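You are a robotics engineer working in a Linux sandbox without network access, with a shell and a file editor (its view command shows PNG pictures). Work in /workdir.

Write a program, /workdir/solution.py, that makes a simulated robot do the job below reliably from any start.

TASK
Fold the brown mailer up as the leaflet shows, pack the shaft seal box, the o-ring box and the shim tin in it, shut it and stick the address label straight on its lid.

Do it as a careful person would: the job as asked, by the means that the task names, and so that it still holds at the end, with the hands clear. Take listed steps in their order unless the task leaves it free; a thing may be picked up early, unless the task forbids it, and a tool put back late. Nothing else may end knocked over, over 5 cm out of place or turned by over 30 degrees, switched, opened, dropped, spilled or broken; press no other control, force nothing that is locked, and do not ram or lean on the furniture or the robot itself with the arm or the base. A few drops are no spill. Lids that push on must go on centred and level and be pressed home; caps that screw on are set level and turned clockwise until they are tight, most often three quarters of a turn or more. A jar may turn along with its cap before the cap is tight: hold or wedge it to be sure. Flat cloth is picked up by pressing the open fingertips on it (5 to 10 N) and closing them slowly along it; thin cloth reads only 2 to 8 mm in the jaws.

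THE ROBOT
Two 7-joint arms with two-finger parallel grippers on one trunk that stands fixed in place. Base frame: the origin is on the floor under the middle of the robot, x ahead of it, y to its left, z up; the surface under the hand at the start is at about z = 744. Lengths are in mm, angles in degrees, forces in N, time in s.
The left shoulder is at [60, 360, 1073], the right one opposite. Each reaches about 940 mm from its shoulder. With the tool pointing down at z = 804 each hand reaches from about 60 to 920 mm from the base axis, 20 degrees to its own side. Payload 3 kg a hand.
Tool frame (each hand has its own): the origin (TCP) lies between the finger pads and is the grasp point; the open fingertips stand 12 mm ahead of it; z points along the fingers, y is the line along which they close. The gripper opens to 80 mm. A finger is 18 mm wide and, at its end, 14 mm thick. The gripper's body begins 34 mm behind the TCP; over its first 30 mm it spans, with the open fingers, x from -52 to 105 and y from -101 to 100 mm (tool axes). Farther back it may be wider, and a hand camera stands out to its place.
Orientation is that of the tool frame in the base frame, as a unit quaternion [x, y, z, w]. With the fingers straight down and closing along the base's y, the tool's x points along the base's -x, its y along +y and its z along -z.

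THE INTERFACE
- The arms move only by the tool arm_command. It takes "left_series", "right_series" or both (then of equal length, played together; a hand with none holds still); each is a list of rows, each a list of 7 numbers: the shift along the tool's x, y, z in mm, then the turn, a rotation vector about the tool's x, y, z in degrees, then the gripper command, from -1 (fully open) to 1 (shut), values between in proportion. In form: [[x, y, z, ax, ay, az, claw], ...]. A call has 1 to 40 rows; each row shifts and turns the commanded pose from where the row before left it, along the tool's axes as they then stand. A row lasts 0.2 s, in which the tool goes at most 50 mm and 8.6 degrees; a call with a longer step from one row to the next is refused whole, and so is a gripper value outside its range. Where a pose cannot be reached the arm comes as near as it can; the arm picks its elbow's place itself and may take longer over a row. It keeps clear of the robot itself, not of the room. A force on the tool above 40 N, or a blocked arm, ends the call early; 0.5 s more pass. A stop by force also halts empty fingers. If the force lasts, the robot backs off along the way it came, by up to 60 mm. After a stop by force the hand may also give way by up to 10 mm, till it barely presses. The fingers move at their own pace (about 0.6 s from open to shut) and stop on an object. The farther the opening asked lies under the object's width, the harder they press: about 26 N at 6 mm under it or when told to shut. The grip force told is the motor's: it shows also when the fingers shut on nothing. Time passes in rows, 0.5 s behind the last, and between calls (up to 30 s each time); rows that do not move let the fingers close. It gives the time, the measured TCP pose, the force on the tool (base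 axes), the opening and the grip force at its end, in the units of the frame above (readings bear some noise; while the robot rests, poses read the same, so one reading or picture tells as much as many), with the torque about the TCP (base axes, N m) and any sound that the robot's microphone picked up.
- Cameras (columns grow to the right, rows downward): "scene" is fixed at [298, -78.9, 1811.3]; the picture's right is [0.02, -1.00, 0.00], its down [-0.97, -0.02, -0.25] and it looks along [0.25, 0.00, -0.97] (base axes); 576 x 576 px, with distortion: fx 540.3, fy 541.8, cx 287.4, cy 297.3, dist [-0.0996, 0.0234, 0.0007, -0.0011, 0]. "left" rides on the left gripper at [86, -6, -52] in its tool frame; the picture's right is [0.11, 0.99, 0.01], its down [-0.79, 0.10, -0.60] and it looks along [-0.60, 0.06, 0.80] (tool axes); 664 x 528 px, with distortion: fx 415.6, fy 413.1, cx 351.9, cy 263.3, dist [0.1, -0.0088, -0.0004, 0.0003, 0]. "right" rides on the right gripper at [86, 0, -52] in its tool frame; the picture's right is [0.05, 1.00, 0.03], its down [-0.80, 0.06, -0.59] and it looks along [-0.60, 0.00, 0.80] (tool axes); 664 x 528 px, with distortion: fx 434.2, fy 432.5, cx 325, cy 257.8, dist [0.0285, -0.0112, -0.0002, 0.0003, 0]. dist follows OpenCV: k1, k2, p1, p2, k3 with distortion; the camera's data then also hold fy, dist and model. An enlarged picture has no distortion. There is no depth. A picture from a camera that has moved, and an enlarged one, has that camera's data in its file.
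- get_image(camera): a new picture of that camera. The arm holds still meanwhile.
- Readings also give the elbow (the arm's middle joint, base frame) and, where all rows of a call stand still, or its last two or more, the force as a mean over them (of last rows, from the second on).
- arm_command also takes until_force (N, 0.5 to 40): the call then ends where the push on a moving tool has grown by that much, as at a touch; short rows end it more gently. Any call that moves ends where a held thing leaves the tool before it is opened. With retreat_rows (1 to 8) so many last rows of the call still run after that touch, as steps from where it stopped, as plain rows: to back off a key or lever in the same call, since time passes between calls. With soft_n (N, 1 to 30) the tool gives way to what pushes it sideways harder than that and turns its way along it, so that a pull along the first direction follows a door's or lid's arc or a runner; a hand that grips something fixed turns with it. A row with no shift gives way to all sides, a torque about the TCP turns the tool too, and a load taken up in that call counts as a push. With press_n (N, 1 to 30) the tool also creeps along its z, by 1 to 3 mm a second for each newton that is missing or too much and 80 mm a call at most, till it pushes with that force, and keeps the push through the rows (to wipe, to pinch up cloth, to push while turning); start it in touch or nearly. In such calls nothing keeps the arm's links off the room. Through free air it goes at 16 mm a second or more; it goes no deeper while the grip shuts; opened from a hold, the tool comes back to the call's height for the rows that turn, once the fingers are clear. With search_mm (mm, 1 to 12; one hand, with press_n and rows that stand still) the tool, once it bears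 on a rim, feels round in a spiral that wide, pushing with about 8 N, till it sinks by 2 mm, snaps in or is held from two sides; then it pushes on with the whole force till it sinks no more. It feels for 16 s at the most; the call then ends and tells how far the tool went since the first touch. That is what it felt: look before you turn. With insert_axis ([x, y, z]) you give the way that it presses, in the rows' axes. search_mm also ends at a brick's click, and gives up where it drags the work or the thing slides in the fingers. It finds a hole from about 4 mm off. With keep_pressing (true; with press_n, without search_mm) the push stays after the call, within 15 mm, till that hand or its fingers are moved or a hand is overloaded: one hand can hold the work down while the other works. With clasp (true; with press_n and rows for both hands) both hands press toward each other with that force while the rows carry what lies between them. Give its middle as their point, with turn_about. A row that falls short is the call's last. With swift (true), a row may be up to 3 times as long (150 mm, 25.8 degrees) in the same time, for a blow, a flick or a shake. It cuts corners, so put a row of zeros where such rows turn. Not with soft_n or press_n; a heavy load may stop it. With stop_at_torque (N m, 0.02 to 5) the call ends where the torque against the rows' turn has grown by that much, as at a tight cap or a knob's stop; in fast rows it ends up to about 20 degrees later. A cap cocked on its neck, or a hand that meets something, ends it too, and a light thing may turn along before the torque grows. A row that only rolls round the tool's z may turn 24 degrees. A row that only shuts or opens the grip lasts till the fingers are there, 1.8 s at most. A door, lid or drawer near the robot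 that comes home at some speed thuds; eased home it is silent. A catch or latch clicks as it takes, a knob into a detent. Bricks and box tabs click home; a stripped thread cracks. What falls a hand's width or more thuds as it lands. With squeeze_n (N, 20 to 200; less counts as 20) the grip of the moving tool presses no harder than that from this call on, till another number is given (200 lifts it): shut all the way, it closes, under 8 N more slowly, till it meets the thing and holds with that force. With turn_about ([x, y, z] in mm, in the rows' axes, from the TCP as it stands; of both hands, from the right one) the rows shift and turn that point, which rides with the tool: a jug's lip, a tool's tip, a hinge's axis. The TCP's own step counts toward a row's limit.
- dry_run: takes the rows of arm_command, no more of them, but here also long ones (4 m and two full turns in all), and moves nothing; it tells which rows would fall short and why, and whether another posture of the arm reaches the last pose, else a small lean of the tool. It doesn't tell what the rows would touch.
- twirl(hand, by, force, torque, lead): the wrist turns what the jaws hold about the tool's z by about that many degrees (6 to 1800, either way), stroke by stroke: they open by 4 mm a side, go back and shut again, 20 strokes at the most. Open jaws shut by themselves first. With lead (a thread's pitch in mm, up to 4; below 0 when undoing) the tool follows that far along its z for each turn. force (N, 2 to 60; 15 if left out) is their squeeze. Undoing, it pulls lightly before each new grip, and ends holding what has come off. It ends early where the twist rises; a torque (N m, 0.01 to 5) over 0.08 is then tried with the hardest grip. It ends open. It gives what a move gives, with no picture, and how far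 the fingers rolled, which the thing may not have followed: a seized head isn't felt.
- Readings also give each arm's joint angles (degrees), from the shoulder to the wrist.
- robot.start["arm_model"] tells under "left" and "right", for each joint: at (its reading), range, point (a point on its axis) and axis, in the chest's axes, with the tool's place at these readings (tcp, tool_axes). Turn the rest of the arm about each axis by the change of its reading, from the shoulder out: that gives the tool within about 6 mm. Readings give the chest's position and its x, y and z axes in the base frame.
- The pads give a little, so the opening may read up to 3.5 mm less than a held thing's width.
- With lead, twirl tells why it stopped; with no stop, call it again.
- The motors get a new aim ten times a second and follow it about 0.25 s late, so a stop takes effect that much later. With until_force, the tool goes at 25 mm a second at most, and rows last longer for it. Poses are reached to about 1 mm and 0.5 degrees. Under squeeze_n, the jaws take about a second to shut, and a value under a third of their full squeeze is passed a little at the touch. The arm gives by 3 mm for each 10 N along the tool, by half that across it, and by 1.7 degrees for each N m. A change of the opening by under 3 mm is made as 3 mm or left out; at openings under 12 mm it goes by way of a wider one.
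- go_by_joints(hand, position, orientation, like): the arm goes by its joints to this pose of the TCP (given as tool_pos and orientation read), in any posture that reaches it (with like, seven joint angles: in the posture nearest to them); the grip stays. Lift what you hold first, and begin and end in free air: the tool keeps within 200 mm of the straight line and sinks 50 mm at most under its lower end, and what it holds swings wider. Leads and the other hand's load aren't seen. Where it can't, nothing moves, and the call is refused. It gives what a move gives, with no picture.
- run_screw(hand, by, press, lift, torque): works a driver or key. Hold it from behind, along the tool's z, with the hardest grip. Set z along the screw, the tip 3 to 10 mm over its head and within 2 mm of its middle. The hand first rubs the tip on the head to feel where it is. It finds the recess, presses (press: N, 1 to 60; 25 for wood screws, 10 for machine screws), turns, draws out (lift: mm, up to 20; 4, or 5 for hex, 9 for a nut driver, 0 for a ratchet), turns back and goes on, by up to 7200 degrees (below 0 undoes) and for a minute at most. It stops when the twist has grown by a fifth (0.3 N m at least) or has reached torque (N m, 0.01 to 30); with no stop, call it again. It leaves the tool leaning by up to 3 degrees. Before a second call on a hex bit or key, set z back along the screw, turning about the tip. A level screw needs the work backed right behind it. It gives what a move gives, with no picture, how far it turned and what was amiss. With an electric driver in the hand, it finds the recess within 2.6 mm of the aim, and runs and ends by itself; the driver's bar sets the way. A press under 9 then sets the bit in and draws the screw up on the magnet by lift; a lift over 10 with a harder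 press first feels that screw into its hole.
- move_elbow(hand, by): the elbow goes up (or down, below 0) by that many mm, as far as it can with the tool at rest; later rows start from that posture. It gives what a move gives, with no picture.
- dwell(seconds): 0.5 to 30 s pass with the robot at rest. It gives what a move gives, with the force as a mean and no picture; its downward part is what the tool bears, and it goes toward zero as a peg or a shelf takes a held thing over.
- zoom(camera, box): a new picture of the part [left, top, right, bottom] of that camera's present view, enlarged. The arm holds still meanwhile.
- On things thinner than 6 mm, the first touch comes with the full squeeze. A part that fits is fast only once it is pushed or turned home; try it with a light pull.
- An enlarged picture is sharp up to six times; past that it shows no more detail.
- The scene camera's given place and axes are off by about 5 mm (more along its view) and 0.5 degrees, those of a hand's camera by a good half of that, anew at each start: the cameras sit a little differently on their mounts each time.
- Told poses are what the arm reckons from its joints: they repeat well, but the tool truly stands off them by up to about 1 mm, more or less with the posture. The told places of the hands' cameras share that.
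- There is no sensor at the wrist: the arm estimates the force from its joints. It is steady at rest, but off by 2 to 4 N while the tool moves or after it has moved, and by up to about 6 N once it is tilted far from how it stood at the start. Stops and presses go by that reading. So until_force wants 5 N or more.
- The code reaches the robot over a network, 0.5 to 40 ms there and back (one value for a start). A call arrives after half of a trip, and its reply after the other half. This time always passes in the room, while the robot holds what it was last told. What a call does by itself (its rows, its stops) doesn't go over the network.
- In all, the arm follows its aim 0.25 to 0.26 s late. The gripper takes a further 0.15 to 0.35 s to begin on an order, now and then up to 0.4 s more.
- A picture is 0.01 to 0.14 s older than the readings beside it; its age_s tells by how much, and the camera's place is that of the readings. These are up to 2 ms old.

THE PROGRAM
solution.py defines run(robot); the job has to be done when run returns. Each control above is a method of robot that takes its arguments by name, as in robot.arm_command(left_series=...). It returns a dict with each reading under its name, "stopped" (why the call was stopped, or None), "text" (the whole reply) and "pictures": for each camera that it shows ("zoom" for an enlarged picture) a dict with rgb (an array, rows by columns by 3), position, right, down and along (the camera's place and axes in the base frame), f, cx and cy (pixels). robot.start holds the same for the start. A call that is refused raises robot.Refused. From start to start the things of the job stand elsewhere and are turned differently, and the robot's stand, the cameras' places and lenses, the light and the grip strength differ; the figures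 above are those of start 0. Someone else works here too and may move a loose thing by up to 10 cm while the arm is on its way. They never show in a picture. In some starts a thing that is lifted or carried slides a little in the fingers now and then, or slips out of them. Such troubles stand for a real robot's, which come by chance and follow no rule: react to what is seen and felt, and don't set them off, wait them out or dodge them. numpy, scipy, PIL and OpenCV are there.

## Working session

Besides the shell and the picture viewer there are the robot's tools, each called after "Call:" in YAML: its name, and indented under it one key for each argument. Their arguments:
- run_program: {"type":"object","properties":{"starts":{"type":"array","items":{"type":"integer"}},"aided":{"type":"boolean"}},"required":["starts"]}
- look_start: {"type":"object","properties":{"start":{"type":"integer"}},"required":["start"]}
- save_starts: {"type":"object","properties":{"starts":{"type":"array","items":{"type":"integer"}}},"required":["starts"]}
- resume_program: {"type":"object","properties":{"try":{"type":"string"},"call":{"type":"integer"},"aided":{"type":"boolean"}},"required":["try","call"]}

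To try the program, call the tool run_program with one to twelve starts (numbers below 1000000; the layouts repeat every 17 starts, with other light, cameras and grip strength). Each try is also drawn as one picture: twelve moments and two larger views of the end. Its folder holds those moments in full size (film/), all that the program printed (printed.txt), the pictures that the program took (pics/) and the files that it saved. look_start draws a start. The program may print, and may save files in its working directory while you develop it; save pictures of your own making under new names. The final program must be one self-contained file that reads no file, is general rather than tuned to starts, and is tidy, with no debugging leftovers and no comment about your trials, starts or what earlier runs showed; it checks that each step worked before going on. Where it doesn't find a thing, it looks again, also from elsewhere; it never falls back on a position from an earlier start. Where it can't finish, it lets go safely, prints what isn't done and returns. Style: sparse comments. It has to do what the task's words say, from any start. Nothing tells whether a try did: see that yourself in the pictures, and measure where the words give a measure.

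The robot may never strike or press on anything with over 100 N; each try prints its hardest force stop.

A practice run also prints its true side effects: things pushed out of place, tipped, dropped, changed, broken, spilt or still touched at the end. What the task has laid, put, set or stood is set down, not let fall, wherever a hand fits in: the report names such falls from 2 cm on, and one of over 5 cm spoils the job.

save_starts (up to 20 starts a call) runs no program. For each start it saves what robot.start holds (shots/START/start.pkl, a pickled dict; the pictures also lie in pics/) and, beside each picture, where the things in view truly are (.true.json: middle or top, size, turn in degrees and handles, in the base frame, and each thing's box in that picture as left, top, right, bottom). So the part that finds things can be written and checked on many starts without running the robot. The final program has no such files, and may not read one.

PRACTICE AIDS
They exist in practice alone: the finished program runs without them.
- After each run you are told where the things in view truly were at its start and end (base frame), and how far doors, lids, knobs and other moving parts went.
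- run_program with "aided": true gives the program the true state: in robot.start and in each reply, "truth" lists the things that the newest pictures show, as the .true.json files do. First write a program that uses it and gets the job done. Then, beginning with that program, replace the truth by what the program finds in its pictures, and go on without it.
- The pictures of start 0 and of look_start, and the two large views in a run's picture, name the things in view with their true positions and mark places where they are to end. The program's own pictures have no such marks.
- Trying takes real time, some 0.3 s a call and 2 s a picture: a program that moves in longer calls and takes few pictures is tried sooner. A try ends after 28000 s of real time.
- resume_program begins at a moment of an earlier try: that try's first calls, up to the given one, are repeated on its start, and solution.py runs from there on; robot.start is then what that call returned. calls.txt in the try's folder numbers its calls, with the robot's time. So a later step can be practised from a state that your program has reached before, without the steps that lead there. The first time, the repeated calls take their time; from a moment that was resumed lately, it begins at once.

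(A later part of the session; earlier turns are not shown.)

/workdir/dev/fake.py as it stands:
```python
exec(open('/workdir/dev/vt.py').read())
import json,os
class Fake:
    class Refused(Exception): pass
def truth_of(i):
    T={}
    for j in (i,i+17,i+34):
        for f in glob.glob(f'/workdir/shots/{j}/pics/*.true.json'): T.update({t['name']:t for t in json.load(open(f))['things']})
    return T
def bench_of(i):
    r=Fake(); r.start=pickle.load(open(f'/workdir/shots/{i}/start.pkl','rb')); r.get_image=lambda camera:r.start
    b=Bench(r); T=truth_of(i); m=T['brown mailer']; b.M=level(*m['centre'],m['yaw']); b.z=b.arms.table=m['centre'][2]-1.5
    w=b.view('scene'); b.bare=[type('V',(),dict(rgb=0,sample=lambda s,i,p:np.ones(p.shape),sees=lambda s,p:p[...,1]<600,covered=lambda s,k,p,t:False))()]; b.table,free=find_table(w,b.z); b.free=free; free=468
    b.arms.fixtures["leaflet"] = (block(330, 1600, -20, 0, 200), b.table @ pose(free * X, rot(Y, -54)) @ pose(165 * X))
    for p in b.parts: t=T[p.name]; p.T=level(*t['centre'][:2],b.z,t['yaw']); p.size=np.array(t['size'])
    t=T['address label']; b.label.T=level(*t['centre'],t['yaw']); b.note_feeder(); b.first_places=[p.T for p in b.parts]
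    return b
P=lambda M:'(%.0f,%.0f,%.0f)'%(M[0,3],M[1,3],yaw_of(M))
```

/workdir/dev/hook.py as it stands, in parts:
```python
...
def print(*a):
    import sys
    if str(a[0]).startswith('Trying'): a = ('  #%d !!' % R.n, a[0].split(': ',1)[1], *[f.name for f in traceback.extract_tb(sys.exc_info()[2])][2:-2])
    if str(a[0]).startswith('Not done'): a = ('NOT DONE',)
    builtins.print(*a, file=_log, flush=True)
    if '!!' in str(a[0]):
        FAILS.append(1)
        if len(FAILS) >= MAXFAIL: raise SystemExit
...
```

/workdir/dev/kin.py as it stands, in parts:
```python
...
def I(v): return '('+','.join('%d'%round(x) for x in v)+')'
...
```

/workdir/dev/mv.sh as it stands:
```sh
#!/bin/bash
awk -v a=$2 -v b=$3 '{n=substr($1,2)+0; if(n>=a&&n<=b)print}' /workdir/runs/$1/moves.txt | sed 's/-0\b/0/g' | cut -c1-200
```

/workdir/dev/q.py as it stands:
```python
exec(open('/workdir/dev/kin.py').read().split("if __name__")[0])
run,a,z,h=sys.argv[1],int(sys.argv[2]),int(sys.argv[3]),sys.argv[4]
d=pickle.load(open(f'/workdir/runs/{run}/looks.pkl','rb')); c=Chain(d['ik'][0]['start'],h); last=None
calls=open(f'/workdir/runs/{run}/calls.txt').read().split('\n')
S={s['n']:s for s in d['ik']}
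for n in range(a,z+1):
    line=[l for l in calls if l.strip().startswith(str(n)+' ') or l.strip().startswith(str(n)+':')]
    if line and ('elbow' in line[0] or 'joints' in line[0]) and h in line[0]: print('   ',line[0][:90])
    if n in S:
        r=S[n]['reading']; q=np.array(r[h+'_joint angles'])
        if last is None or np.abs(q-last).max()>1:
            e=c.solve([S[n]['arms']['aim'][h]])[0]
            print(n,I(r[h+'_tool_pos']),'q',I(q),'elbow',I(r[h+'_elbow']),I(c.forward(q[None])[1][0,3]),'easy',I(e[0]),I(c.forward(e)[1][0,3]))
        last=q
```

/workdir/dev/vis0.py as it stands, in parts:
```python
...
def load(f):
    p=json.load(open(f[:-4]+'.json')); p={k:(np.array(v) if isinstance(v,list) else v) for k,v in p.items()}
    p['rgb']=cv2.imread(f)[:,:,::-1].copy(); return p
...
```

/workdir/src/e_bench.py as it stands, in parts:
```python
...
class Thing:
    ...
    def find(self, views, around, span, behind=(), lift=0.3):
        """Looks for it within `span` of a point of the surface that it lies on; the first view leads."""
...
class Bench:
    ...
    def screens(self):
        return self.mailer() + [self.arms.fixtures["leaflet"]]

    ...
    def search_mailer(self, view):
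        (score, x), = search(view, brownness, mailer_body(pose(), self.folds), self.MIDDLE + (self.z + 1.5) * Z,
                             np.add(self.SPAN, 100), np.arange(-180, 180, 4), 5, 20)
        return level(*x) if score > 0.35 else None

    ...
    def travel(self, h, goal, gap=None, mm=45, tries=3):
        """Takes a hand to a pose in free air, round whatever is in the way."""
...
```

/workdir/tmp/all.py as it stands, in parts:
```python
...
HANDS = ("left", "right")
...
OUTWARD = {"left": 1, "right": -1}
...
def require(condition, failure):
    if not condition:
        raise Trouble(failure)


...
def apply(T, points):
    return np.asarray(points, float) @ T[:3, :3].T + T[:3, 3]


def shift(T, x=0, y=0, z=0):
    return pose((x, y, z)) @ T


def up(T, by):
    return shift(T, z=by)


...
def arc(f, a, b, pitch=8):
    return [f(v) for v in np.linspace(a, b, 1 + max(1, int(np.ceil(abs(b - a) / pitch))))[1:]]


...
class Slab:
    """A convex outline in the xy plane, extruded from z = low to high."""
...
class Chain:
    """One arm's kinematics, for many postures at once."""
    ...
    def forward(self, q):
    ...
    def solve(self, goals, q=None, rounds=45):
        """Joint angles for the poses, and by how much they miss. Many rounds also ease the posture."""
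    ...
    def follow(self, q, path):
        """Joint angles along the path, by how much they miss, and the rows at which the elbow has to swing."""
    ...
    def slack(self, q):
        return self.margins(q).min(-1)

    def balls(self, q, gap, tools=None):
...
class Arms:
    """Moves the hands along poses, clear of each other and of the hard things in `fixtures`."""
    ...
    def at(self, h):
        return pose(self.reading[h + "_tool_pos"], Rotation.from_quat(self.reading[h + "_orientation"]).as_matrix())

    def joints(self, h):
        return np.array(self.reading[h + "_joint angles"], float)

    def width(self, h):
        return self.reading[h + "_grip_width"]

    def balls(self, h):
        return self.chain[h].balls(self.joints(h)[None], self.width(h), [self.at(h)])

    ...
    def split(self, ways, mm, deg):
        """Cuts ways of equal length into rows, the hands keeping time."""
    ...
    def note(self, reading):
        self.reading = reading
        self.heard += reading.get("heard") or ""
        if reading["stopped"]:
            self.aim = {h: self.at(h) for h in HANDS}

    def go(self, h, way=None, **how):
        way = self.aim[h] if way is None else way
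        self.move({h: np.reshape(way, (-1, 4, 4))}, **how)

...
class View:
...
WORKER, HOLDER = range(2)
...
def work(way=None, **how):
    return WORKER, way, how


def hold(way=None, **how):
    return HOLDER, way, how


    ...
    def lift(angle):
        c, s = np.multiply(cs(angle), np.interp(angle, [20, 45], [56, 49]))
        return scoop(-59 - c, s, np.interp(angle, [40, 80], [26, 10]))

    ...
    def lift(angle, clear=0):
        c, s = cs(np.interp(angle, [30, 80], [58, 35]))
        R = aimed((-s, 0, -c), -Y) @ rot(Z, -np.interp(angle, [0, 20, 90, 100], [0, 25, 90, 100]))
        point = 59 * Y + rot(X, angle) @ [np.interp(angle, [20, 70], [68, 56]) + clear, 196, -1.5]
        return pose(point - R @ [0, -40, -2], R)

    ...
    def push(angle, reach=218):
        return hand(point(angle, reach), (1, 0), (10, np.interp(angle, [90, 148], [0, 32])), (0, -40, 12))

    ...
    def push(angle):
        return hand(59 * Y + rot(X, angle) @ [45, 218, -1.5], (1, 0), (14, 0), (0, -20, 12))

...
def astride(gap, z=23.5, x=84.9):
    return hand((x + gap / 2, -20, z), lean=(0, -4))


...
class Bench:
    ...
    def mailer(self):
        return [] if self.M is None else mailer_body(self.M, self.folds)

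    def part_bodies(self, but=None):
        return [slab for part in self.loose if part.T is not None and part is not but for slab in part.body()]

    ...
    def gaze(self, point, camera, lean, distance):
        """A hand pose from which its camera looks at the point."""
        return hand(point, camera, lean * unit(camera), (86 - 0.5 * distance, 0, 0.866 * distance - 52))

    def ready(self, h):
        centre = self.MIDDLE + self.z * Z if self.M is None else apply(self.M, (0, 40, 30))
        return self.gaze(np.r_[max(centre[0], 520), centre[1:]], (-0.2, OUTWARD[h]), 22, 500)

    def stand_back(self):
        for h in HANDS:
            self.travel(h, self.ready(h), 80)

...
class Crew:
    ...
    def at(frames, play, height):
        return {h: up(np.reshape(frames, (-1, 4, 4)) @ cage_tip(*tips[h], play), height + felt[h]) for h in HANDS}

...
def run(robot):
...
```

```bash
cd /workdir && cut -c1-150 runs/085_start3/log.txt; dev/mv.sh 083_start3 424 432;  python3 dev/q.py 083_start3 364 372 left; python3 dev/q.py 083_start3 424 432 left
```

```text
[3] #358 t587 
7 12 10N r[ 89.2 -21.   24.1] f(3,2,2) g9.9 F89.3 B86.2 sR90.4 rR68.6 iR109.8 
7 12 9N r[ 89.3 -20.4  20. ] f(6,-4,23) g9.6 F89.2 B87.4 sR90.4 rR80.1 iR100.2 click, click
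7 12 0N r[ 87.6 -21.2  23.8] f(-0,1,1) g16.6 F89.4 B87.9 sR89.6 rR80.2 iR99.1 
end #361 t593 cpu 1 real 11
#424  l(-57,-60,35) f(-2,0,7) g3 j26 R(88,-21,25) f(0,1,2) g40 j36 M(0,0,0)/0 t0 sR88 iR86
#425  l(-57,-60,35) f(-3,0,8) g3 j26 R(90,-21,121) f(1,0,0) g40 j35 M(0,0,0)/0 t0 feR86 beR87 sR52 rR54 iR63
#426  L(-57,-60,35) f(-3,-1,0) g23 j26 r(89,-21,121) f(1,0,0) g40 j35 M(0,0,0)/0 t0 F79
#427  L(-140,21,202) f(-3,-1,-1) g80 j-33 r(89,-21,122) f(0,0,1) g40 j35 M(-1,3,0)/-2 t0 F76 B88 rR52
#428  L(-109,61,111) f(-2,1,0) g80 j-17 r(90,-21,122) f(0,0,0) g40 j35 M(-2,1,0)/-3 t0 beR84
#429  L(-102,93,35) f(-2,1,-1) g80 j1 R(91,-20,120) f(0,-1,0) g40 j35 M(4,-41,34)/-6 t34 F68 B41 L48 sR49 rR50 iR58 beL-4 wL3
#430 move_elbow L(-102,94,34) f(0,0,-2) g80 j24 r(91,-20,120) f(-1,-1,0) g40 j35 M(6,-44,36)/-6 t35 L46
#431  L(-107,118,46) f(0,0,-1) g80 j26 R(91,-21,120) f(-1,-1,0) g40 j34 M(7,-40,41)/-6 t41 L44
#432  L(-252,170,311) f(-2,2,0) g80 j33 R(91,-21,120) f(0,0,1) g40 j34 M(7,-40,41)/-6 t41 feL3
364 (358,63,796) q (-44,56,66,149,-112,35,54) elbow (313,500,1224) (313,501,1223) easy (-40,50,63,148,-110,29,56) (311,475,1248)
366 (399,187,1070) q (-91,76,120,155,-57,69,-1) elbow (125,659,1188) (125,659,1188) easy (-92,73,121,154,-55,66,-3) (121,652,1205)
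367 (414,227,1071) q (-95,81,119,153,-57,73,-10) elbow (105,671,1161) (104,671,1161) easy (-98,74,120,153,-52,67,-13) (89,659,1201)
369 (430,269,1071) q (-104,75,119,152,-50,70,-23) elbow (62,664,1192) (61,664,1192) easy (-104,73,119,151,-49,69,-24) (62,660,1201)
370 (460,351,1071) q (-107,79,115,145,-50,77,-39) elbow (41,672,1166) (41,672,1166) easy (-110,71,115,145,-44,72,-43) (30,656,1209)
424 (358,66,796) q (-43,53,65,149,-112,32,54) elbow (310,492,1236) (310,493,1235) easy (-41,50,63,148,-110,29,55) (310,477,1247)
427 (387,179,963) q (35,-2,-21,139,-150,-33,103) elbow (133,345,1391) (132,345,1391) easy (-93,67,104,163,-72,51,3) (125,648,1213)
428 (435,170,872) q (27,11,-16,141,-122,-17,69) elbow (195,316,1367) (195,317,1367) easy (-73,43,80,154,-93,27,18) (205,553,1293)
429 (467,179,795) q (-5,24,16,139,-113,1,54) elbow (261,354,1330) (261,355,1331) easy (-53,44,61,144,-107,29,31) (269,515,1270)
431 (487,195,807) q (-50,38,58,143,-83,26,14) elbow (260,489,1296) (260,490,1296) easy (-53,41,61,143,-85,29,14) (260,505,1286)
432 (462,350,1071) q (-114,66,116,146,-39,68,-47) elbow (19,639,1237) (19,639,1237) easy (-110,71,115,145,-44,72,-43) (30,656,1209)
```

```bash
cd /workdir && cat dev/kin.py; cat dev/kall.sh; sed -n 427,429p runs/083_start3/calls.txt
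```

```text
exec(open('/workdir/dev/fake.py').read())
import traceback; V=os.environ.get('V'); exec(os.environ.get('PRE',''))
def I(v): return '('+','.join('%d'%round(x) for x in v)+')'
def raw(c,q,p):
    o=[]
    for T in p: (q,),(m,)=c.solve([T],q,3); o.append((q,m))
    return map(np.array,zip(*o))
def sim(i,last=99):
    b=bench_of(i); r=b.robot; A=b.arms; rd=dict(r.start); out=[]; st=dict(slack=99,room=99,rows=0,miss=0,m2=0); hold_w=[3]
    def put(h,q):
        T=A.chain[h].forward(q[None])[0][0]; rd[h+'_joint angles']=q; rd[h+'_tool_pos']=T[:3,3]; rd[h+'_orientation']=Rotation.from_matrix(T[:3,:3]).as_quat()
    def cmd(**k):
        rd.update(stopped=None,text='',heard='click')
        paths={}
        for h in HANDS:
            if h+'_series' in k:
                T=A.aim[h]; p=[]
                for row in k[h+'_series']: T=T@nudge(np.array(row[:6])); p.append(T)
                paths[h]=p
        pass
        for h,p in paths.items():
            q,m=raw(A.chain[h],A.joints(h),p); put(h,q[-1]); sl=A.chain[h].slack(q); j=sl.argmin(); L=inv(b.M)@p[j]
            if sl[j]<st['slack']: st['slack']=sl[j]; st['sw']='%s%s%s z%s q%s M%s'%(h[0],'T'*('travel' in [f.name for f in traceback.extract_stack()]),I(L[:3,3]),I(10*L[:2,2]),I(q[j]),P(b.M))
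            st['miss']=max(st['miss'],m.max())
            T2=A.chain[h].forward(q)[0]; m=np.array([np.linalg.norm(np.concatenate(step(a,c))*[1,1,1,5,5,5]) for a,c in zip(T2,p)])
            if m.max()>st['m2']:
                j=m.argmax(); st['m2']=m.max(); L=inv(b.M)@p[j]; fr=[f.name for f in traceback.extract_stack()]
                st['what']='%s%s %s cam%s z%s q%s'%(h[0],'T' if 'travel' in fr else '',I(L[:3,3]),I(10*L[:2,0]),I(10*L[:2,2]),I(q[j]))
            rd[h+'_grip_width']=max(A.gap[h],hold_w[0] if h=='left' else 3)
        st['rows']+=len(p)+2.5
        return dict(rd)
    def gbj(hand,position,orientation,like): put(hand,np.array(like)); out.append('J'); return dict(rd)
    def me(hand,by):
        c=A.chain[hand]; q=A.joints(hand); T,Pp,Ax=c.forward(q[None]); T=T[0]; goal=Pp[0,3,2]+by; st['el']=st.get('el',0)+1
        for k in range(60):
            Tq,Pp,Ax=c.forward(q[None]); n=np.linalg.svd(np.dstack([np.cross(Ax,Tq[:,None,:3,3]-Pp)/300,Ax])[0].T)[2][-1]
            qs=np.array([q,q+4*n,q-4*n]); j=np.abs(c.forward(qs)[1][:,3,2]-goal).argmin()
            if j==0 or (qs[j]>c.high).any() or (qs[j]<c.low).any(): break
            q=c.solve([T],qs[j],3)[0][0]
        if V=='e': out.append('\n e%s %.0f %s->%s'%(hand[0],by,I(A.joints(hand)),I(q)))
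        put(hand,q); return dict(rd)
    rng=np.random.default_rng(i+int(os.environ.get('SEED',0))*100)
    def look(): b.M=b.M@level(*rng.normal(0,1.5,2),0,rng.normal(0,.5)); b.folds['front']+=rng.normal(0,1)*(60<b.folds['front']<80)
    r.move_elbow=me; A.feel=lambda t:(A.move({h:[T] for h,T in t.items()}),dict.fromkeys(t,0))[1]
    r.arm_command=cmd; r.go_by_joints=gbj; b.look=look; b.view=lambda *a:None
    def find(t,views,around,span,behind=(),lift=.3):
        if lift>=1 and np.linalg.norm(around[:2]-b.M[:2,3])<40: t.T=pose(around,b.M[:3,:3])
        return True
    Thing.find=find; globals()['fit']=lambda *a,**k:(np.zeros(5),1,99)
    og=b.grasp
    def grasp(p,l): o=og(p,l); hold_w[0]=o[2]; return o
    b.grasp=grasp; osd=b.release
    def sd(*a): osd(*a); hold_w[0]=3; out.append('a')
    omr=b.make_room
    def mr(balls,margin):
        omr(balls,margin); c=min([clearance(balls.reshape(1,-1,4),p.body())[0] for p in b.loose]+[99])
        if c<margin: out.append(' LEFT%.0f '%c)
    b.make_room=mr; opk=b.pick
    def pk(p,*a):
        o=opk(p,*a)
        if not o: out.append('HEM')
        return o
    b.pick=pk
    b.release=sd; orr=b.route
    def route(g): return orr(g)
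    obp=b.best_place
    def bp(*a):
        o=obp(*a)
        if o[1]>25 or V: out.append(' c%.0f%s'%(o[1],P(o[0])))
        return o
    b.best_place=bp; osw=A.sweep
    def sw(paths):
        balls,room=osw(paths); j=room.argmin()
        if room[j]<st['room']:
            st['room']=room[j]; who='arms'
            for h in paths:
                for k,f in A.fixtures.items():
                    if clearance(balls[h][j:j+1],[f])[0]<=room[j]+1e-6: who=k+str(int(np.argmin(f[0].distance(apply(inv(f[1]),balls[h][j,:,:3]))-balls[h][j,:,3])))
            st['who']=who+('T' if 'travel' in [f.name for f in traceback.extract_stack()] else '')+''.join(h[0]+I((inv(b.M)@(paths[h][j] if h in paths else A.aim[h]))[:3,3]) for h in HANDS)
        return balls,room
    A.sweep=sw
    b.route=route; b.overview(); b.stand_back()
    for k,(name,act,*d) in list(enumerate(plan(b)))[1:last+1]:
        st.update(slack=99,room=99,miss=0,m2=0); out.append(f'.{k}')
        try: act(b,*d)
        except Trouble as e:
            out.append('FAIL %s %s'%(e,[(f.name,f.lineno) for f in traceback.extract_tb(e.__traceback__)][1:-2])+st['who']); break
        if st['m2']>4: out.append('\n    miss%.0f %s'%(st['m2'],st['what']))
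        elif st['slack']<4: out.append('\n    sl %s'%st['sw'])
        if st['room']<5: out.append(' r%.0f %s '%(st['room'],st['who']))
    print(i,'t%.0f e%d'%(st['rows']/5,st.get('el',0)),''.join(out),flush=True)
if __name__=='__main__':
    for i in eval(sys.argv[1]): sim(i,int(sys.argv[2]) if len(sys.argv)>2 else 99)
#!/bin/bash
cd /workdir; export OMP_NUM_THREADS=1
python3 dev/kin.py "range(0,9)" $1 > tmp/k1.txt 2>&1 &
python3 dev/kin.py "range(9,17)" $1 > tmp/k2.txt 2>&1; wait; cat tmp/k1.txt tmp/k2.txt | cut -c1-330
427 708.1 s arm_command
428 713.2 s arm_command
429 720.8 s arm_command
```

```bash
cd /workdir && cat dev/fake.py | head -40; cat > dev/rep.py <<'EOF'
exec(open('/workdir/dev/kin.py').read().split("if __name__")[0])
def restore(run,n):
    d=pickle.load(open(f'/workdir/runs/{run}/looks.pkl','rb')); S=[s for s in d['ik'] if s['n']==n][0]
    b=bench_of(int(run.split('start')[1])%17); R=b.robot
    R.start={**R.start,**S['reading'],**S['start']}; b.arms=Arms(R)
    for k in ('mounts','white','z','M','table','folds','first_places'): setattr(b,k,S[k])
    for t,(T,size) in zip(b.parts+[b.label],S['things']): t.T,t.size=T,size
    b.loose=[p for p,l in zip(b.parts,S['loose']) if l]; b.arms.__dict__.update(S['arms'])
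    b.arms.fixtures={k:(Slab(c[:,:2],c[:,2].min(),c[:,2].max(),50),T) for k,(c,T) in S['fix'].items()}
    return b
def show(b,h,path):
    A=b.arms; q,m,p=A.chain[h].follow(A.joints(h),path)
    room=A.room(h,A.chain[h].balls(q,80,path),b.mailer())
    for i,(T,a,e) in enumerate(zip(path,q,m)): print(i,I(T[:3,3]),I(a),'%.0f'%e,'room %.0f'%room[i],'P'*(i in p))
EOF
cat > tmp/r.py <<'EOF'
exec(open('/workdir/dev/rep.py').read())
for n in (426,427):
    b=restore('083_start3',n)
    def play(paths,options): show(b,'left',paths['left']); raise SystemExit
    b.arms.play=play
    b.robot.go_by_joints=lambda **k:(print('J',k),sys.exit())
    b.robot.move_elbow=lambda **k:(print('E',k),sys.exit())
    try: b.stand_back()
    except SystemExit: pass
EOF
OMP_NUM_THREADS=1 python3 tmp/r.py
```

```text
exec(open('/workdir/dev/vt.py').read())
import json,os
class Fake:
    class Refused(Exception): pass
def truth_of(i):
    T={}
    for j in (i,i+17,i+34):
        for f in glob.glob(f'/workdir/shots/{j}/pics/*.true.json'): T.update({t['name']:t for t in json.load(open(f))['things']})
    return T
def bench_of(i):
    r=Fake(); r.start=pickle.load(open(f'/workdir/shots/{i}/start.pkl','rb')); r.get_image=lambda camera:r.start
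    b=Bench(r); T=truth_of(i); m=T['brown mailer']; b.M=level(*m['centre'],m['yaw']); b.z=b.arms.table=m['centre'][2]-1.5
    w=b.view('scene'); b.bare=[type('V',(),dict(rgb=0,sample=lambda s,i,p:np.ones(p.shape),sees=lambda s,p:p[...,1]<600,covered=lambda s,k,p,t:False))()]; b.table,free=find_table(w,b.z); b.free=free; free=468
    b.arms.fixtures["leaflet"] = (block(330, 1600, -20, 0, 200), b.table @ pose(free * X, rot(Y, -54)) @ pose(165 * X))
    for p in b.parts: t=T[p.name]; p.T=level(*t['centre'][:2],b.z,t['yaw']); p.size=np.array(t['size'])
    t=T['address label']; b.label.T=level(*t['centre'],t['yaw']); b.note_feeder(); b.first_places=[p.T for p in b.parts]
    return b
P=lambda M:'(%.0f,%.0f,%.0f)'%(M[0,3],M[1,3],yaw_of(M))
0 (355,72,818) (-47,49,69,151,-106,30,51) 0 room 8 
1 (351,79,841) (-52,45,75,154,-100,29,48) 0 room 6 
2 (362,106,875) (-66,41,84,158,-88,25,33) 0 room -4 
3 (373,134,909) (-81,43,96,162,-74,27,17) 0 room -0 
4 (384,161,943) (-92,51,104,163,-66,36,4) 0 room 24 
5 (395,188,977) (-98,58,110,162,-59,45,-6) 0 room 50 
6 (406,215,1011) (-103,64,114,160,-54,53,-13) 0 room 63 
7 (418,242,1045) (-105,68,118,156,-49,61,-20) 0 room 63 
8 (429,269,1079) (-106,71,121,152,-45,67,-25) 0 room 63 
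9 (440,297,1113) (-106,72,123,146,-42,74,-30) 0 room 63 
10 (451,324,1147) (-105,73,125,140,-40,80,-35) 0 room 63 
11 (462,351,1181) (-104,72,126,132,-37,85,-39) 0 room 63 
12 (462,351,1145) (-106,74,123,137,-41,82,-40) 0 room 63 
13 (462,351,1108) (-107,75,119,141,-44,79,-40) 0 room 63 
14 (462,351,1071) (-108,76,115,144,-48,75,-40) 0 room 63 
0 (405,176,929) (34,3,-21,139,-143,-27,94) 0 room 25 
1 (423,173,896) (31,8,-19,140,-132,-21,80) 0 room 13 
2 (441,170,863) (14,12,-4,144,-112,-13,56) 2 room -11 
3 (454,175,829) (2,17,9,142,-111,-6,54) 1 room -15 
4 (467,180,795) (0,23,11,138,-113,-1,56) 0 room -26 
```

```bash
cd /workdir && cat > tmp/r.py <<'EOF'
exec(open('/workdir/dev/rep.py').read())
b=bench_of(16); A=b.arms; c=A.chain['right']
centre=apply(b.M,(0,60,0))
G=[b.ready('right')]+[b.gaze(centre,*a) for a in (((-1, 0), -20, 380), ((0, -1), -10, 280), ((0.9, -0.44), -15, 340))]
q=c.solve(G)[0]; print([I(x) for x in q]); q=q[0]
for a,g in zip(G,G[1:]):
    A.aim['right']=a; p=A.split({'right':[g]},45,8)['right']; Q,m,P=c.follow(q,p); q=Q[-1]
    for i in range(len(p)): print(I(p[i][:3,3]),I(Q[i]),'%.0f'%m[i],'P'*(i in P))
    print()
EOF
OMP_NUM_THREADS=1 python3 tmp/r.py
```

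```text
['(-72,57,102,128,-47,59,-27)', '(24,60,39,36,-20,104,48)', '(14,62,53,59,-51,87,-31)', '(10,55,56,67,-59,78,-90)']
(567,-136,1061) (-67,52,99,124,-45,59,-19) 0 
(573,-109,1059) (-60,48,95,120,-43,60,-11) 0 
(580,-82,1057) (-52,44,91,115,-40,62,-4) 0 
(587,-55,1054) (-43,42,85,109,-37,65,4) 0 
(593,-28,1052) (-33,41,79,102,-35,69,11) 0 
(600,-1,1050) (-24,42,73,94,-34,74,18) 0 
(607,25,1047) (-14,45,67,85,-33,80,25) 0 
(613,52,1045) (-5,49,62,74,-32,86,32) 0 
(620,79,1043) (5,54,58,59,-32,93,38) 0 
(627,106,1040) (21,64,52,31,-33,106,40) 2 
(633,133,1038) (32,71,45,11,-31,114,43) 31 

(634,132,1030) (24,64,45,31,-27,107,42) 36 
(634,130,1021) (34,72,39,11,-28,115,31) 33 
(634,128,1013) (27,64,38,31,-25,106,26) 35 
(634,127,1005) (36,73,33,11,-26,113,14) 27 
(635,125,997) (30,64,32,31,-24,104,9) 26 
(635,123,988) (37,74,27,11,-25,111,-3) 15 
(635,122,980) (31,61,25,37,-22,99,-7) 8 
(635,120,972) (34,67,24,26,-24,102,-16) 1 
(635,118,964) (29,60,29,42,-28,94,-19) 4 
(636,117,955) (27,58,30,49,-29,89,-25) 0 
(636,115,947) (25,56,31,55,-31,84,-31) 0 
(636,113,939) (23,54,32,60,-33,80,-37) 0 

(638,115,946) (23,53,32,61,-34,80,-43) 0 
(640,116,952) (23,53,33,61,-36,80,-49) 0 
(642,117,959) (23,52,33,62,-37,79,-55) 0 
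(644,119,965) (22,52,34,63,-39,78,-62) 0 
(645,120,972) (22,51,35,64,-40,77,-68) 0 
(647,121,978) (21,50,36,65,-42,76,-74) 0 
(649,123,985) (20,49,37,66,-43,75,-81) 0 
(651,124,991) (19,49,38,67,-44,73,-87) 0 
(653,125,998) (18,48,39,68,-45,72,-94) 0 
```

```bash
cd /workdir && cat > tmp/r.py <<'EOF'
exec(open('/workdir/dev/rep.py').read())
for d in sorted(glob.glob('/workdir/runs/08[0-3]_*')):
    run=d.split('/')[-1]
    try: D=pickle.load(open(d+'/looks.pkl','rb'))['ik']
    except Exception: continue
    if not D: continue
    C={h:Chain(D[0]['start'],h) for h in HANDS}; last={h:-9 for h in HANDS}
    for s in D:
        for h in HANDS:
            q=np.array(s['reading'][h+'_joint angles'])
            if C[h].slack(q)<0:
                if s['n']-last[h]>6:
                    b=restore(run,s['n']); A=b.arms; c=C[h]; o=''; T0=A.at(h)
                    for T in (T0,shift(T0,40,0,120),shift(T0,100,0,250),shift(T0,200,0,150),b.ready(h),up(b.ready(h),150),shift(b.ready(h),150,0,200)):
                        (e,),(m,)=c.solve([T]); balls=c.balls(np.linspace(q,e,15),80)
                        room=A.room(h,balls,b.mailer()+b.part_bodies()).clip(max=(balls[...,2]-balls[...,3]).min(1)-A.table)
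                        o+=' %.0f%s'%(room.min(),'x'*bool(m>2 or c.slack(e)<4))
                    print(run,s['step'],s['n'],h,I(q),I(T0[:3,3]),'r0 %.0f:'%room[0],o)
                last[h]=s['n']
EOF
OMP_NUM_THREADS=1 python3 tmp/r.py
```

```text
080_start0 2 142 right (-96,20,94,173,-36,-3,-62) (388,-233,871) r0 52:  51x 52 52 52 52 52 52
080_start0 2 152 right (-102,23,99,173,-36,1,-63) (389,-240,878) r0 55:  55x 55 55 55 55 55 55
080_start0 2 161 right (-101,23,98,173,-36,1,-63) (388,-238,876) r0 54:  54x 54 54 54 54 54 54
080_start1 1 101 left (-32,-13,30,171,18,21,-65) (372,400,859) r0 63:  5x 12 37 59 24 47 63
080_start1 3 208 left (-108,31,132,170,-69,17,11) (335,122,947) r0 43:  43x 43 43 33 25 33 25
080_start1 3 297 left (-103,39,99,163,-59,23,-29) (432,248,918) r0 36:  35x 35 36 36 36 36 36
080_start1 12 698 right (-121,71,118,168,-59,77,-42) (342,-339,960) r0 63:  63x 63 63 63 63 63 63
080_start3 1 63 left (-112,28,104,166,-55,34,-11) (381,328,863) r0 57:  57x 57 57 57 57 57 57
080_start3 1 138 left (-76,22,102,167,-53,28,41) (302,156,848) r0 57:  57x 57 57 57 57 57 57
080_start3 1 152 left (27,-46,-4,161,4,58,-32) (352,219,1070) r0 57:  56 57 57 57 39 57 57
080_start4 0 49 left (-113,80,124,162,-44,70,-28) (360,263,1059) r0 63:  63x 63 63 63 63 63 63
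080_start4 0 50 right (-123,81,125,162,-41,73,-38) (360,-315,1060) r0 63:  63x 63 63 63 63 63 63
080_start4 1 66 left (-9,-18,56,171,38,24,-90) (310,181,857) r0 63:  22x 30 51 63 40 56 63
080_start4 1 79 right (-124,80,125,162,-40,73,-39) (360,-316,1060) r0 63:  63x 63 63 63 63 63 63
080_start4 1 89 left (-10,-18,57,171,39,24,-91) (310,181,858) r0 63:  22x 30 51 63 41 57 63
080_start4 1 96 left (13,-49,-5,165,20,57,-79) (359,263,1059) r0 63:  31x 63 63 63 35 63 63
080_start4 1 99 right (-124,80,125,162,-40,73,-39) (359,-315,1060) r0 63:  63x 63 63 63 63 63 63
080_start4 1 111 left (-10,-18,57,171,39,25,-91) (310,180,858) r0 63:  23x 31 52 63 41 57 63
080_start4 1 120 right (-124,80,125,162,-40,73,-39) (360,-316,1060) r0 63:  63x 63 63 63 63 63 63
080_start4 1 132 left (-11,-18,58,170,39,25,-91) (311,181,858) r0 63:  24x 31 52 63 42 57 63
080_start4 1 141 right (-124,80,125,162,-40,73,-39) (359,-315,1061) r0 63:  63x 63 63 63 63 63 63
080_start4 1 153 left (-10,-18,57,171,39,25,-91) (310,181,858) r0 63:  23x 31 51 63 41 56 63
080_start4 1 162 right (-124,80,125,162,-40,73,-39) (360,-316,1060) r0 63:  63x 63 63 63 63 63 63
080_start4 1 174 left (-10,-18,58,170,39,25,-91) (311,181,858) r0 63:  23x 31 52 63 42 57 63
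080_start4 1 183 right (-124,80,126,162,-40,73,-39) (360,-316,1061) r0 63:  63x 63 63 63 63 63 63
080_start4 1 202 left (-6,-17,53,171,35,23,-89) (310,181,858) r0 63:  19x 28 48 63 37 54 63
080_start4 1 211 right (-124,80,125,162,-39,73,-39) (359,-316,1061) r0 63:  63x 63 63 63 63 63 63
080_start4 1 223 left (-10,-18,56,171,38,24,-90) (310,181,857) r0 63:  22x 31 51 63 40 56 63
080_start4 1 230 left (14,-49,-6,165,20,57,-79) (360,263,1059) r0 63:  31x 63 63 63 34 63 63
080_start4 1 233 right (-124,79,126,162,-39,72,-39) (360,-315,1062) r0 63:  63x 63 63 63 63 63 63
080_start4 1 247 left (-10,-18,57,170,38,24,-90) (311,180,858) r0 63:  23x 31 51 63 41 57 63
080_start4 1 254 left (14,-49,-5,165,20,57,-79) (360,263,1059) r0 63:  31x 63 63 63 35 63 63
080_start4 1 259 right (-123,82,125,162,-41,74,-37) (358,-315,1062) r0 63:  63x 63 63 63 63 63 63
080_start4 1 269 left (-6,-17,52,171,35,24,-88) (310,181,858) r0 63:  19x 28 48 63 36 54 63
080_start4 1 280 right (-122,82,125,162,-42,75,-37) (358,-315,1062) r0 63:  63x 63 63 63 63 63 63
080_start4 1 292 left (-10,-18,58,170,39,25,-91) (310,180,858) r0 63:  23x 31 52 63 41 57 63
080_start4 1 303 right (-123,82,125,162,-42,75,-37) (358,-316,1062) r0 63:  63x 63 63 63 63 63 63
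080_start4 1 315 left (-10,-18,57,171,38,25,-91) (310,181,858) r0 63:  23x 31 51 63 41 57 63
080_start4 1 322 left (14,-49,-6,165,20,57,-79) (360,263,1059) r0 63:  31x 63 63 63 34 63 63
080_start4 1 327 right (-123,82,125,162,-41,75,-37) (358,-315,1063) r0 63:  63x 63 63 63 63 63 63
080_start4 1 346 left (-10,-18,58,170,40,25,-92) (310,180,857) r0 63:  23x 31 52 63 42 58 63
080_start4 1 357 right (-122,83,125,162,-42,75,-37) (358,-315,1064) r0 63:  63x 63 63 63 63 63 63
080_start4 1 369 left (-5,-16,51,171,34,23,-88) (311,181,858) r0 63:  18x 28 47 63 36 54 63
080_start4 1 376 left (15,-49,-6,165,19,57,-78) (360,263,1060) r0 63:  31x 63 63 63 34 63 63
080_start4 1 381 right (-123,83,125,162,-42,75,-37) (358,-316,1063) r0 63:  63x 63 63 63 63 63 63
080_start4 1 393 left (-10,-19,57,171,40,25,-92) (310,181,858) r0 63:  23x 31 52 63 41 57 63
080_start4 1 404 right (-123,83,125,162,-42,75,-37) (358,-316,1063) r0 63:  63x 63 63 63 63 63 63
080_start4 1 416 left (-9,-18,56,171,38,24,-90) (310,180,858) r0 63:  23x 31 51 63 41 57 63
080_start4 1 423 left (14,-49,-6,165,20,57,-79) (360,263,1059) r0 63:  31x 63 63 63 34 63 63
080_start4 1 426 right (-125,80,126,162,-39,73,-39) (358,-316,1064) r0 63:  63x 63 63 63 63 63 63
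080_start4 1 438 left (-10,-18,57,171,39,24,-91) (310,181,857) r0 63:  23x 31 51 63 41 57 63
080_start4 1 450 right (-123,82,125,162,-41,75,-37) (358,-317,1064) r0 63:  63x 63 63 63 63 63 63
080_start4 1 460 left (-10,-18,58,170,39,25,-91) (310,180,858) r0 63:  23x 31 52 63 41 57 63
080_start4 1 471 right (-123,83,125,162,-41,75,-37) (358,-316,1064) r0 63:  63x 63 63 63 63 63 63
080_start8 1 59 left (-132,21,98,166,-53,27,-109) (362,471,844) r0 60:  60x 60 60 60 60 60 60
080_start8 2 172 left (-42,-30,49,165,78,57,-140) (399,273,928) r0 44:  -23x -28 -63 -31 -8 -29 -19
080_start8 2 193 left (-99,54,97,167,-35,59,-33) (278,229,888) r0 54:  54x 54 54 54 54 54 54
080_start8 3 221 left (-127,25,108,173,-45,3,-53) (409,323,900) r0 37:  35x 19 2 9 25 19 23
080_start8 3 232 left (-122,26,102,171,-44,5,-56) (416,334,893) r0 39:  38x 19 6 14 20 19 17
080_start8 3 242 left (-65,32,79,173,37,-31,-110) (395,272,836) r0 37:  28x 26x 30 -20 -21 -23 -27
080_start8 5 442 left (-79,11,62,133,-163,-33,104) (444,404,946) r0 60:  60 60 60 60 60 60 60
082_start3 1 71 left (-114,22,111,171,-51,27,-10) (352,299,851) r0 55:  55x 55 55 55 55 55 55
082_start4 1 67 left (8,-18,54,172,38,23,-56) (255,130,855) r0 63:  22x 29 46 60 40 56 30
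082_start4 2 167 right (-77,-7,135,156,138,9,-178) (291,-100,828) r0 37:  35x 37x 37 37 37 37 37
082_start4 2 196 left (-30,-36,58,168,92,53,-131) (369,183,921) r0 44:  -10x -6x -60 -34 10 -24 -38
082_start4 2 218 left (-77,64,87,165,-49,53,-7) (247,134,882) r0 57:  57x 57 57 56 57 57 52
082_start4 3 255 left (-97,28,134,166,-77,27,42) (325,94,941) r0 44:  44x 44 44 33 18 33 25
082_start4 3 288 left (-95,38,136,166,-70,37,36) (322,91,980) r0 63:  63x 63 63 54 47 49 50
082_start4 3 361 left (48,1,-20,143,-148,-22,120) (345,115,917) r0 15:  -14x -10 -4 -26 -38 -37 -29
082_start5 2 164 left (-72,12,76,135,-164,-33,84) (425,259,956) r0 61:  61x 61 61 61 61 61 61
082_start5 3 225 left (-105,38,103,167,-57,19,-36) (408,225,922) r0 43:  42x 40 43 43 43 43 43
082_start5 3 312 left (-38,-13,44,162,70,26,-136) (438,347,894) r0 44:  -8x -4 7 -30 -21 -23 -14
082_start5 3 354 left (-21,-1,44,158,62,17,-111) (442,228,870) r0 13:  -9 0 -42 -40 -22 -27 -24
082_start6 3 267 left (-68,6,42,170,-34,7,-32) (352,443,801) r0 40:  7x 1 14 30 11 23 40
082_start6 3 284 left (-94,28,96,164,-58,33,17) (374,264,851) r0 53:  53x 53 53 53 53 53 53
082_start6 3 295 left (-130,23,111,170,-52,28,-9) (358,379,852) r0 53:  53x 53 53 53 53 53 53
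082_start6 10 620 left (-37,-14,42,173,29,20,-63) (359,379,852) r0 53:  -1x 8 11 32 8 1 22
082_start7 10 520 left (-110,25,100,162,-50,32,14) (405,346,864) r0 44:  44 44 44 44 44 44 44
082_start9 3 202 left (-94,20,101,168,-52,2,-33) (394,179,897) r0 31:  28x 26 9 7 26 23 23
083_start3 1 77 left (-92,37,97,162,-61,56,5) (351,298,850) r0 55:  55x 55 55 55 55 55 55
083_start3 3 427 left (35,-2,-21,139,-150,-33,103) (387,179,963) r0 46:  -22x -29 -43 -33 -32 -32 -24
```

```bash
cd /workdir && cat > tmp/r.py <<'EOF'
exec(open('/workdir/dev/rep.py').read())
for run,n in (('083_start3',427),('082_start5',312),('082_start5',354),('082_start4',361),('082_start4',196),('080_start8',172)):
    h='left'; b=restore(run,n); A=b.arms; c=A.chain[h]; o=''; q=A.joints(h)
    e=c.solve([b.ready(h)])[0][0]
    for s in (0,25,45,65):
        r=np.eye(7)[3]*s; Q=[q,q-r,e-r,e]
        balls=c.balls(np.vstack([np.linspace(a,z,12) for a,z in zip(Q,Q[1:])]),80)
        room=A.room(h,balls,b.mailer()+b.part_bodies()).clip(max=(balls[...,2]-balls[...,3]).min(1)-A.table)
        o+=' '+I(room.reshape(3,-1).min(1))+I((balls[...,:3]).max((0,1)))
    print(run,n,o)
EOF
OMP_NUM_THREADS=1 python3 tmp/r.py
```

```text
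083_start3 427  (46,-29,55)(576,710,1447) (36,52,55)(738,727,1467) (39,55,55)(848,771,1473) (40,55,55)(890,940,1600)
082_start5 312  (44,-20,61)(589,703,1431) (8,21,61)(712,821,1458) (10,61,61)(780,949,1472) (13,61,61)(801,1071,1579)
082_start5 354  (13,-24,61)(595,706,1423) (-14,10,61)(725,746,1452) (-13,61,61)(805,883,1467) (-17,61,61)(835,1028,1536)
082_start4 361  (15,-33,63)(566,711,1436) (3,-10,63)(720,725,1460) (2,63,63)(836,803,1469) (8,63,63)(895,970,1558)
082_start4 196  (44,10,63)(538,710,1420) (-23,19,63)(641,719,1449) (-21,63,63)(722,856,1465) (-20,63,63)(758,1012,1532)
080_start8 172  (44,-8,60)(544,702,1426) (20,60,60)(650,806,1454) (21,60,60)(731,936,1468) (21,60,60)(753,1064,1570)
```

```bash
cd /workdir && dev/ed <<'EOF'
@@@
            slack = self.chain[h].slack(q)
            faults.append(max((wanted - room).max(), miss.max() - 5, 2 * (min(8, slack[0]) - slack.min())))
            if faults[-1] <= 0:
===
            slack = self.chain[h].slack(q)
            lacks = (wanted - room).max() / 4, (miss.max() - 5) / 3, min(8, slack[0], slack[-1]) - slack.min()
            faults.append(np.linalg.norm(np.clip(lacks, 0, None)) + max(0, min(8, slack[0]) - slack[-1]) / 2)
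            if faults[-1] == 0:
@@@
    def unwind(self, h, T, body):
...
        return True

    def strain(self, tools, gaps):
===
    def unwind(self, h, T, body, stretch=0):
        """Goes by the joints to the easiest posture at the pose T, if that is a change and safe; tells if it did."""
        chain, now = self.chain[h], self.joints(h)
        (easy,), (miss,) = chain.solve([T])
        if miss > 2 or chain.slack(easy) < 4 or np.abs(easy - now).max() < 25:
            return False
        # An elbow that is stretched on the way keeps the hand high.
        postures = np.array([q - stretch * np.eye(7)[3] for q in (now, easy) if stretch] + [easy])
        balls = chain.balls(np.vstack(np.linspace([now, *postures[:-1]], postures, 15, axis=1)), self.gap[h])
        room = self.room(h, balls, body).clip(max=(balls[..., 2] - balls[..., 3]).min(1) - self.table)
        if room.min() < (0 if stretch else min(20, room[0] - 2)):
            return False
        for q, tool in zip(postures, [*chain.forward(postures)[0][:-1], T]):
            try:
                self.note(self.robot.go_by_joints(hand=h, position=tool[:3, 3].tolist(), like=q.tolist(),
                                                  orientation=Rotation.from_matrix(tool[:3, :3]).as_quat().tolist()))
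            except self.robot.Refused:
                return False
            require(not self.reading["stopped"], "an arm was stopped")
            self.aim[h] = tool
        return True

    def strain(self, tools, gaps):
@@@
            return any(arms.unwind(h, T, body) for T in (arms.aim[h], shift(arms.aim[h], 40, 0, 120), self.ready(h)))
===
            return (any(arms.unwind(h, T, body) for T in (arms.aim[h], shift(arms.aim[h], 40, 0, 120), self.ready(h)))
                    or arms.unwind(h, self.ready(h), body, stretch=45))
@@@
    def ready(self, h):
===
    def peer(self, h, point, camera, lean, distance):
        """A view of the point from a hand that leans about so, as far as that is easy."""
        changes = np.arange(-20, 31, 10)
        poses = np.array([self.gaze(point, camera, lean + change, distance) for change in changes])
        self.travel(h, poses[np.argmin(self.arms.strain({h: poses}, {h: 80})[0] + np.abs(changes) / 10)], 80)
        return self.view(h)

    def ready(self, h):
@@@
                self.travel(h, self.gaze(self.MIDDLE + self.z * Z, (0, OUTWARD[h]), -10, 560))
                self.M = self.search_mailer(self.view(h))
===
                self.M = self.search_mailer(self.peer(h, self.MIDDLE + self.z * Z, (0, OUTWARD[h]), -10, 560))
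@@@
        self.travel("left", self.gaze((590, 490, self.z), (-0.7, 0.7), -25, 480))
        self.bare = [wide, self.view("left")]
===
        self.bare = [wide, self.peer("left", (590, 490, self.z), (-0.7, 0.7), -25, 480)]
@@@
                self.arms.go(h, self.gaze(centre, camera, lean, distance), rest=1)
                views.append(self.view(h))
===
                views.append(self.peer(h, centre, camera, lean, distance))
@@@
            self.travel(h, self.gaze(middle + [x, y, 0], (-1, OUTWARD[h]), -20, 400), 80)
            found = thing.find([self.view(h)], middle, self.SPAN, self.screens())
===
            view = self.peer(h, middle + [x, y, 0], (-1, OUTWARD[h]), -20, 400)
            found = thing.find([view], middle, self.SPAN, self.screens())
@@@
    felt = {h: min(rise, 1.5) for h, rise in felt.items()}
===
    felt = {h: min(rise, 1.5) if rise > -2.5 else 1 for h, rise in felt.items()}  # a tip may be past the table's edge
@@@
        for gap, depth in ((9, 15), (8, 13), (9, 11), (8, 11), (10, 10), (8.5, 10)):
            if "click" not in bench.arms.heard:
                crew.play(lock_script(gap, depth))
        crew.play([work(gap=40), work(astride(12, 120))])
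        require("click" in bench.arms.heard, "the side wall's tabs did not click home")
===
        lock_tabs(crew)
@@@
def fold_side(bench, side):
===
def lock_tabs(crew):
    """Holds the liner upright in jaws that just touch it and pushes its tabs into their slots."""
    arms, gap = crew.bench.arms, 9
    for depth in (15, 13, 12, 11, 11, 10, 10, 10, 9, 9):
        if "click" not in arms.heard:
            crew.play([work(astride(10), gap=gap, rest=4), work(astride(10, depth), mm=2, rest=3)])
            gap = np.clip(gap + (-1 if arms.width(crew.hands[WORKER]) > 9.9 else 1), 5, 10)
            crew.play([work(astride(10), gap=16, rest=2)])
    crew.play([work(gap=40), work(astride(12, 120))])
    require("click" in arms.heard, "the side wall's tabs did not click home")


def fold_side(bench, side):
@@@
def lock_script(gap, z):
...
def tuck_script(lid, tuck, over):
===
def tuck_script(lid, tuck, over):
@@@
    return [work(up(push(low), 60), gap=40, far=True), work(push(low)), work(arc(push, low, 98, 4), rest=16),
===
    return [work(shift(push(low), 0, 30, 60), gap=40, far=True), work(shift(push(low), 0, 30), mm=20),
            work(arc(push, low, 98, 4), rest=16),
@@@
            work(arc(lift, 13, 104, 6), rest=10),
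            work(arc(lift, 104, 40, 6) + [lift(40, 40), up(lift(40, 50), 70)]), hold(up(press, 110))]
===
            work(arc(lift, 13, 100, 6), rest=12),
            work(arc(lift, 100, 40, 6) + [lift(40, 40), up(lift(40, 50), 70)]), hold(up(press, 110))]
@@@
    bench.travel("left", bench.gaze(bench.M[:3, 3], -bench.M[:2, 1], -22, 260), 80)
    found = part.find([bench.view("left")], apply(bench.M, 1.5 * Z), (130, 130), lift=1)
===
    view = bench.peer("left", bench.M[:3, 3], -bench.M[:2, 1], -22, 260)
    found = part.find([view], apply(bench.M, 1.5 * Z), (130, 130), lift=1)
@@@
    before, views = label.T, []
...
        views.append(bench.view("right"))
===
    before = label.T
    views = [bench.peer("right", before[:3, 3], camera, 0, 230) for camera in ((0, -1), (-1, -0.5))]
@@@
    bench.travel("right", bench.gaze(top, (0, -1), -15, 240), 80)
    require(bench.label.find([bench.view(h) for h in HANDS[::-1]], top, (120, 120), lift=1),
            "the label is not seen on the lid")
===
    views = [bench.peer("right", top, (0, -1), -15, 240), bench.view("left")]
    require(bench.label.find(views, top, (120, 120), lift=1), "the label is not seen on the lid")
EOF
sed -i 's/changes = np.arange(-20, 31, 10)/changes = np.arange(-30, 31, 10)/' src/e_bench.py; grep -h -E "^  #[0-9]+ look.* B[234][0-9]" runs/08[23]_*/log.txt | grep -o " B[234][0-9][/0-9]*" | tr -d '\n'; echo; dev/mv.sh 083_start11 130 133;  dev/mv.sh 083_start4 177 180
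```

```text
 B46 B45 B46 B46 B48 B46 B45 B46 B47 B47 B46 B48 B39 B45 B45
#130  l(-36,239,68) f(1,-1,0) g80 j15 R(46,-9,3) f(5,-2,19) g80 j23 M(2,-2,0)/0 t0 B9 L7 sR0
#131  L(-53,-24,176) f(0,0,2) g80 j27 r(45,-9,3) f(-2,-1,1) g80 j23 M(2,-4,0)/1 t0 B97 L9
#132  L(-54,-26,176) f(1,2,3) g80 j27 R(45,-9,3) f(3,-1,19) g80 j23 M(2,-4,0)/1 t0 
#133  L(-85,182,209) f(1,-2,0) g80 j30 r(45,-8,3) f(3,-2,20) g80 j23 M(2,-3,0)/1 t0 B47 L1
#177 move_elbow L(-35,239,68) f(2,-3,-1) g80 j10 r(46,-9,3) f(2,-3,19) g80 j18 M(1,-4,0)/0 t0 
#178  L(-54,-22,178) f(0,-2,1) g80 j6 r(46,-9,3) f(0,0,0) g80 j18 M(0,-5,0)/1 t0 B96 L8
#179  L(-54,-24,177) f(-4,3,8) g80 j6 R(46,-9,3) f(7,0,20) g80 j18 M(0,-5,0)/2 t0 
#180  L(-40,95,183) f(-8,1,12) g80 j18 r(46,-8,3) f(9,-4,22) g80 j18 M(2,-5,0)/1 t0 B66
```

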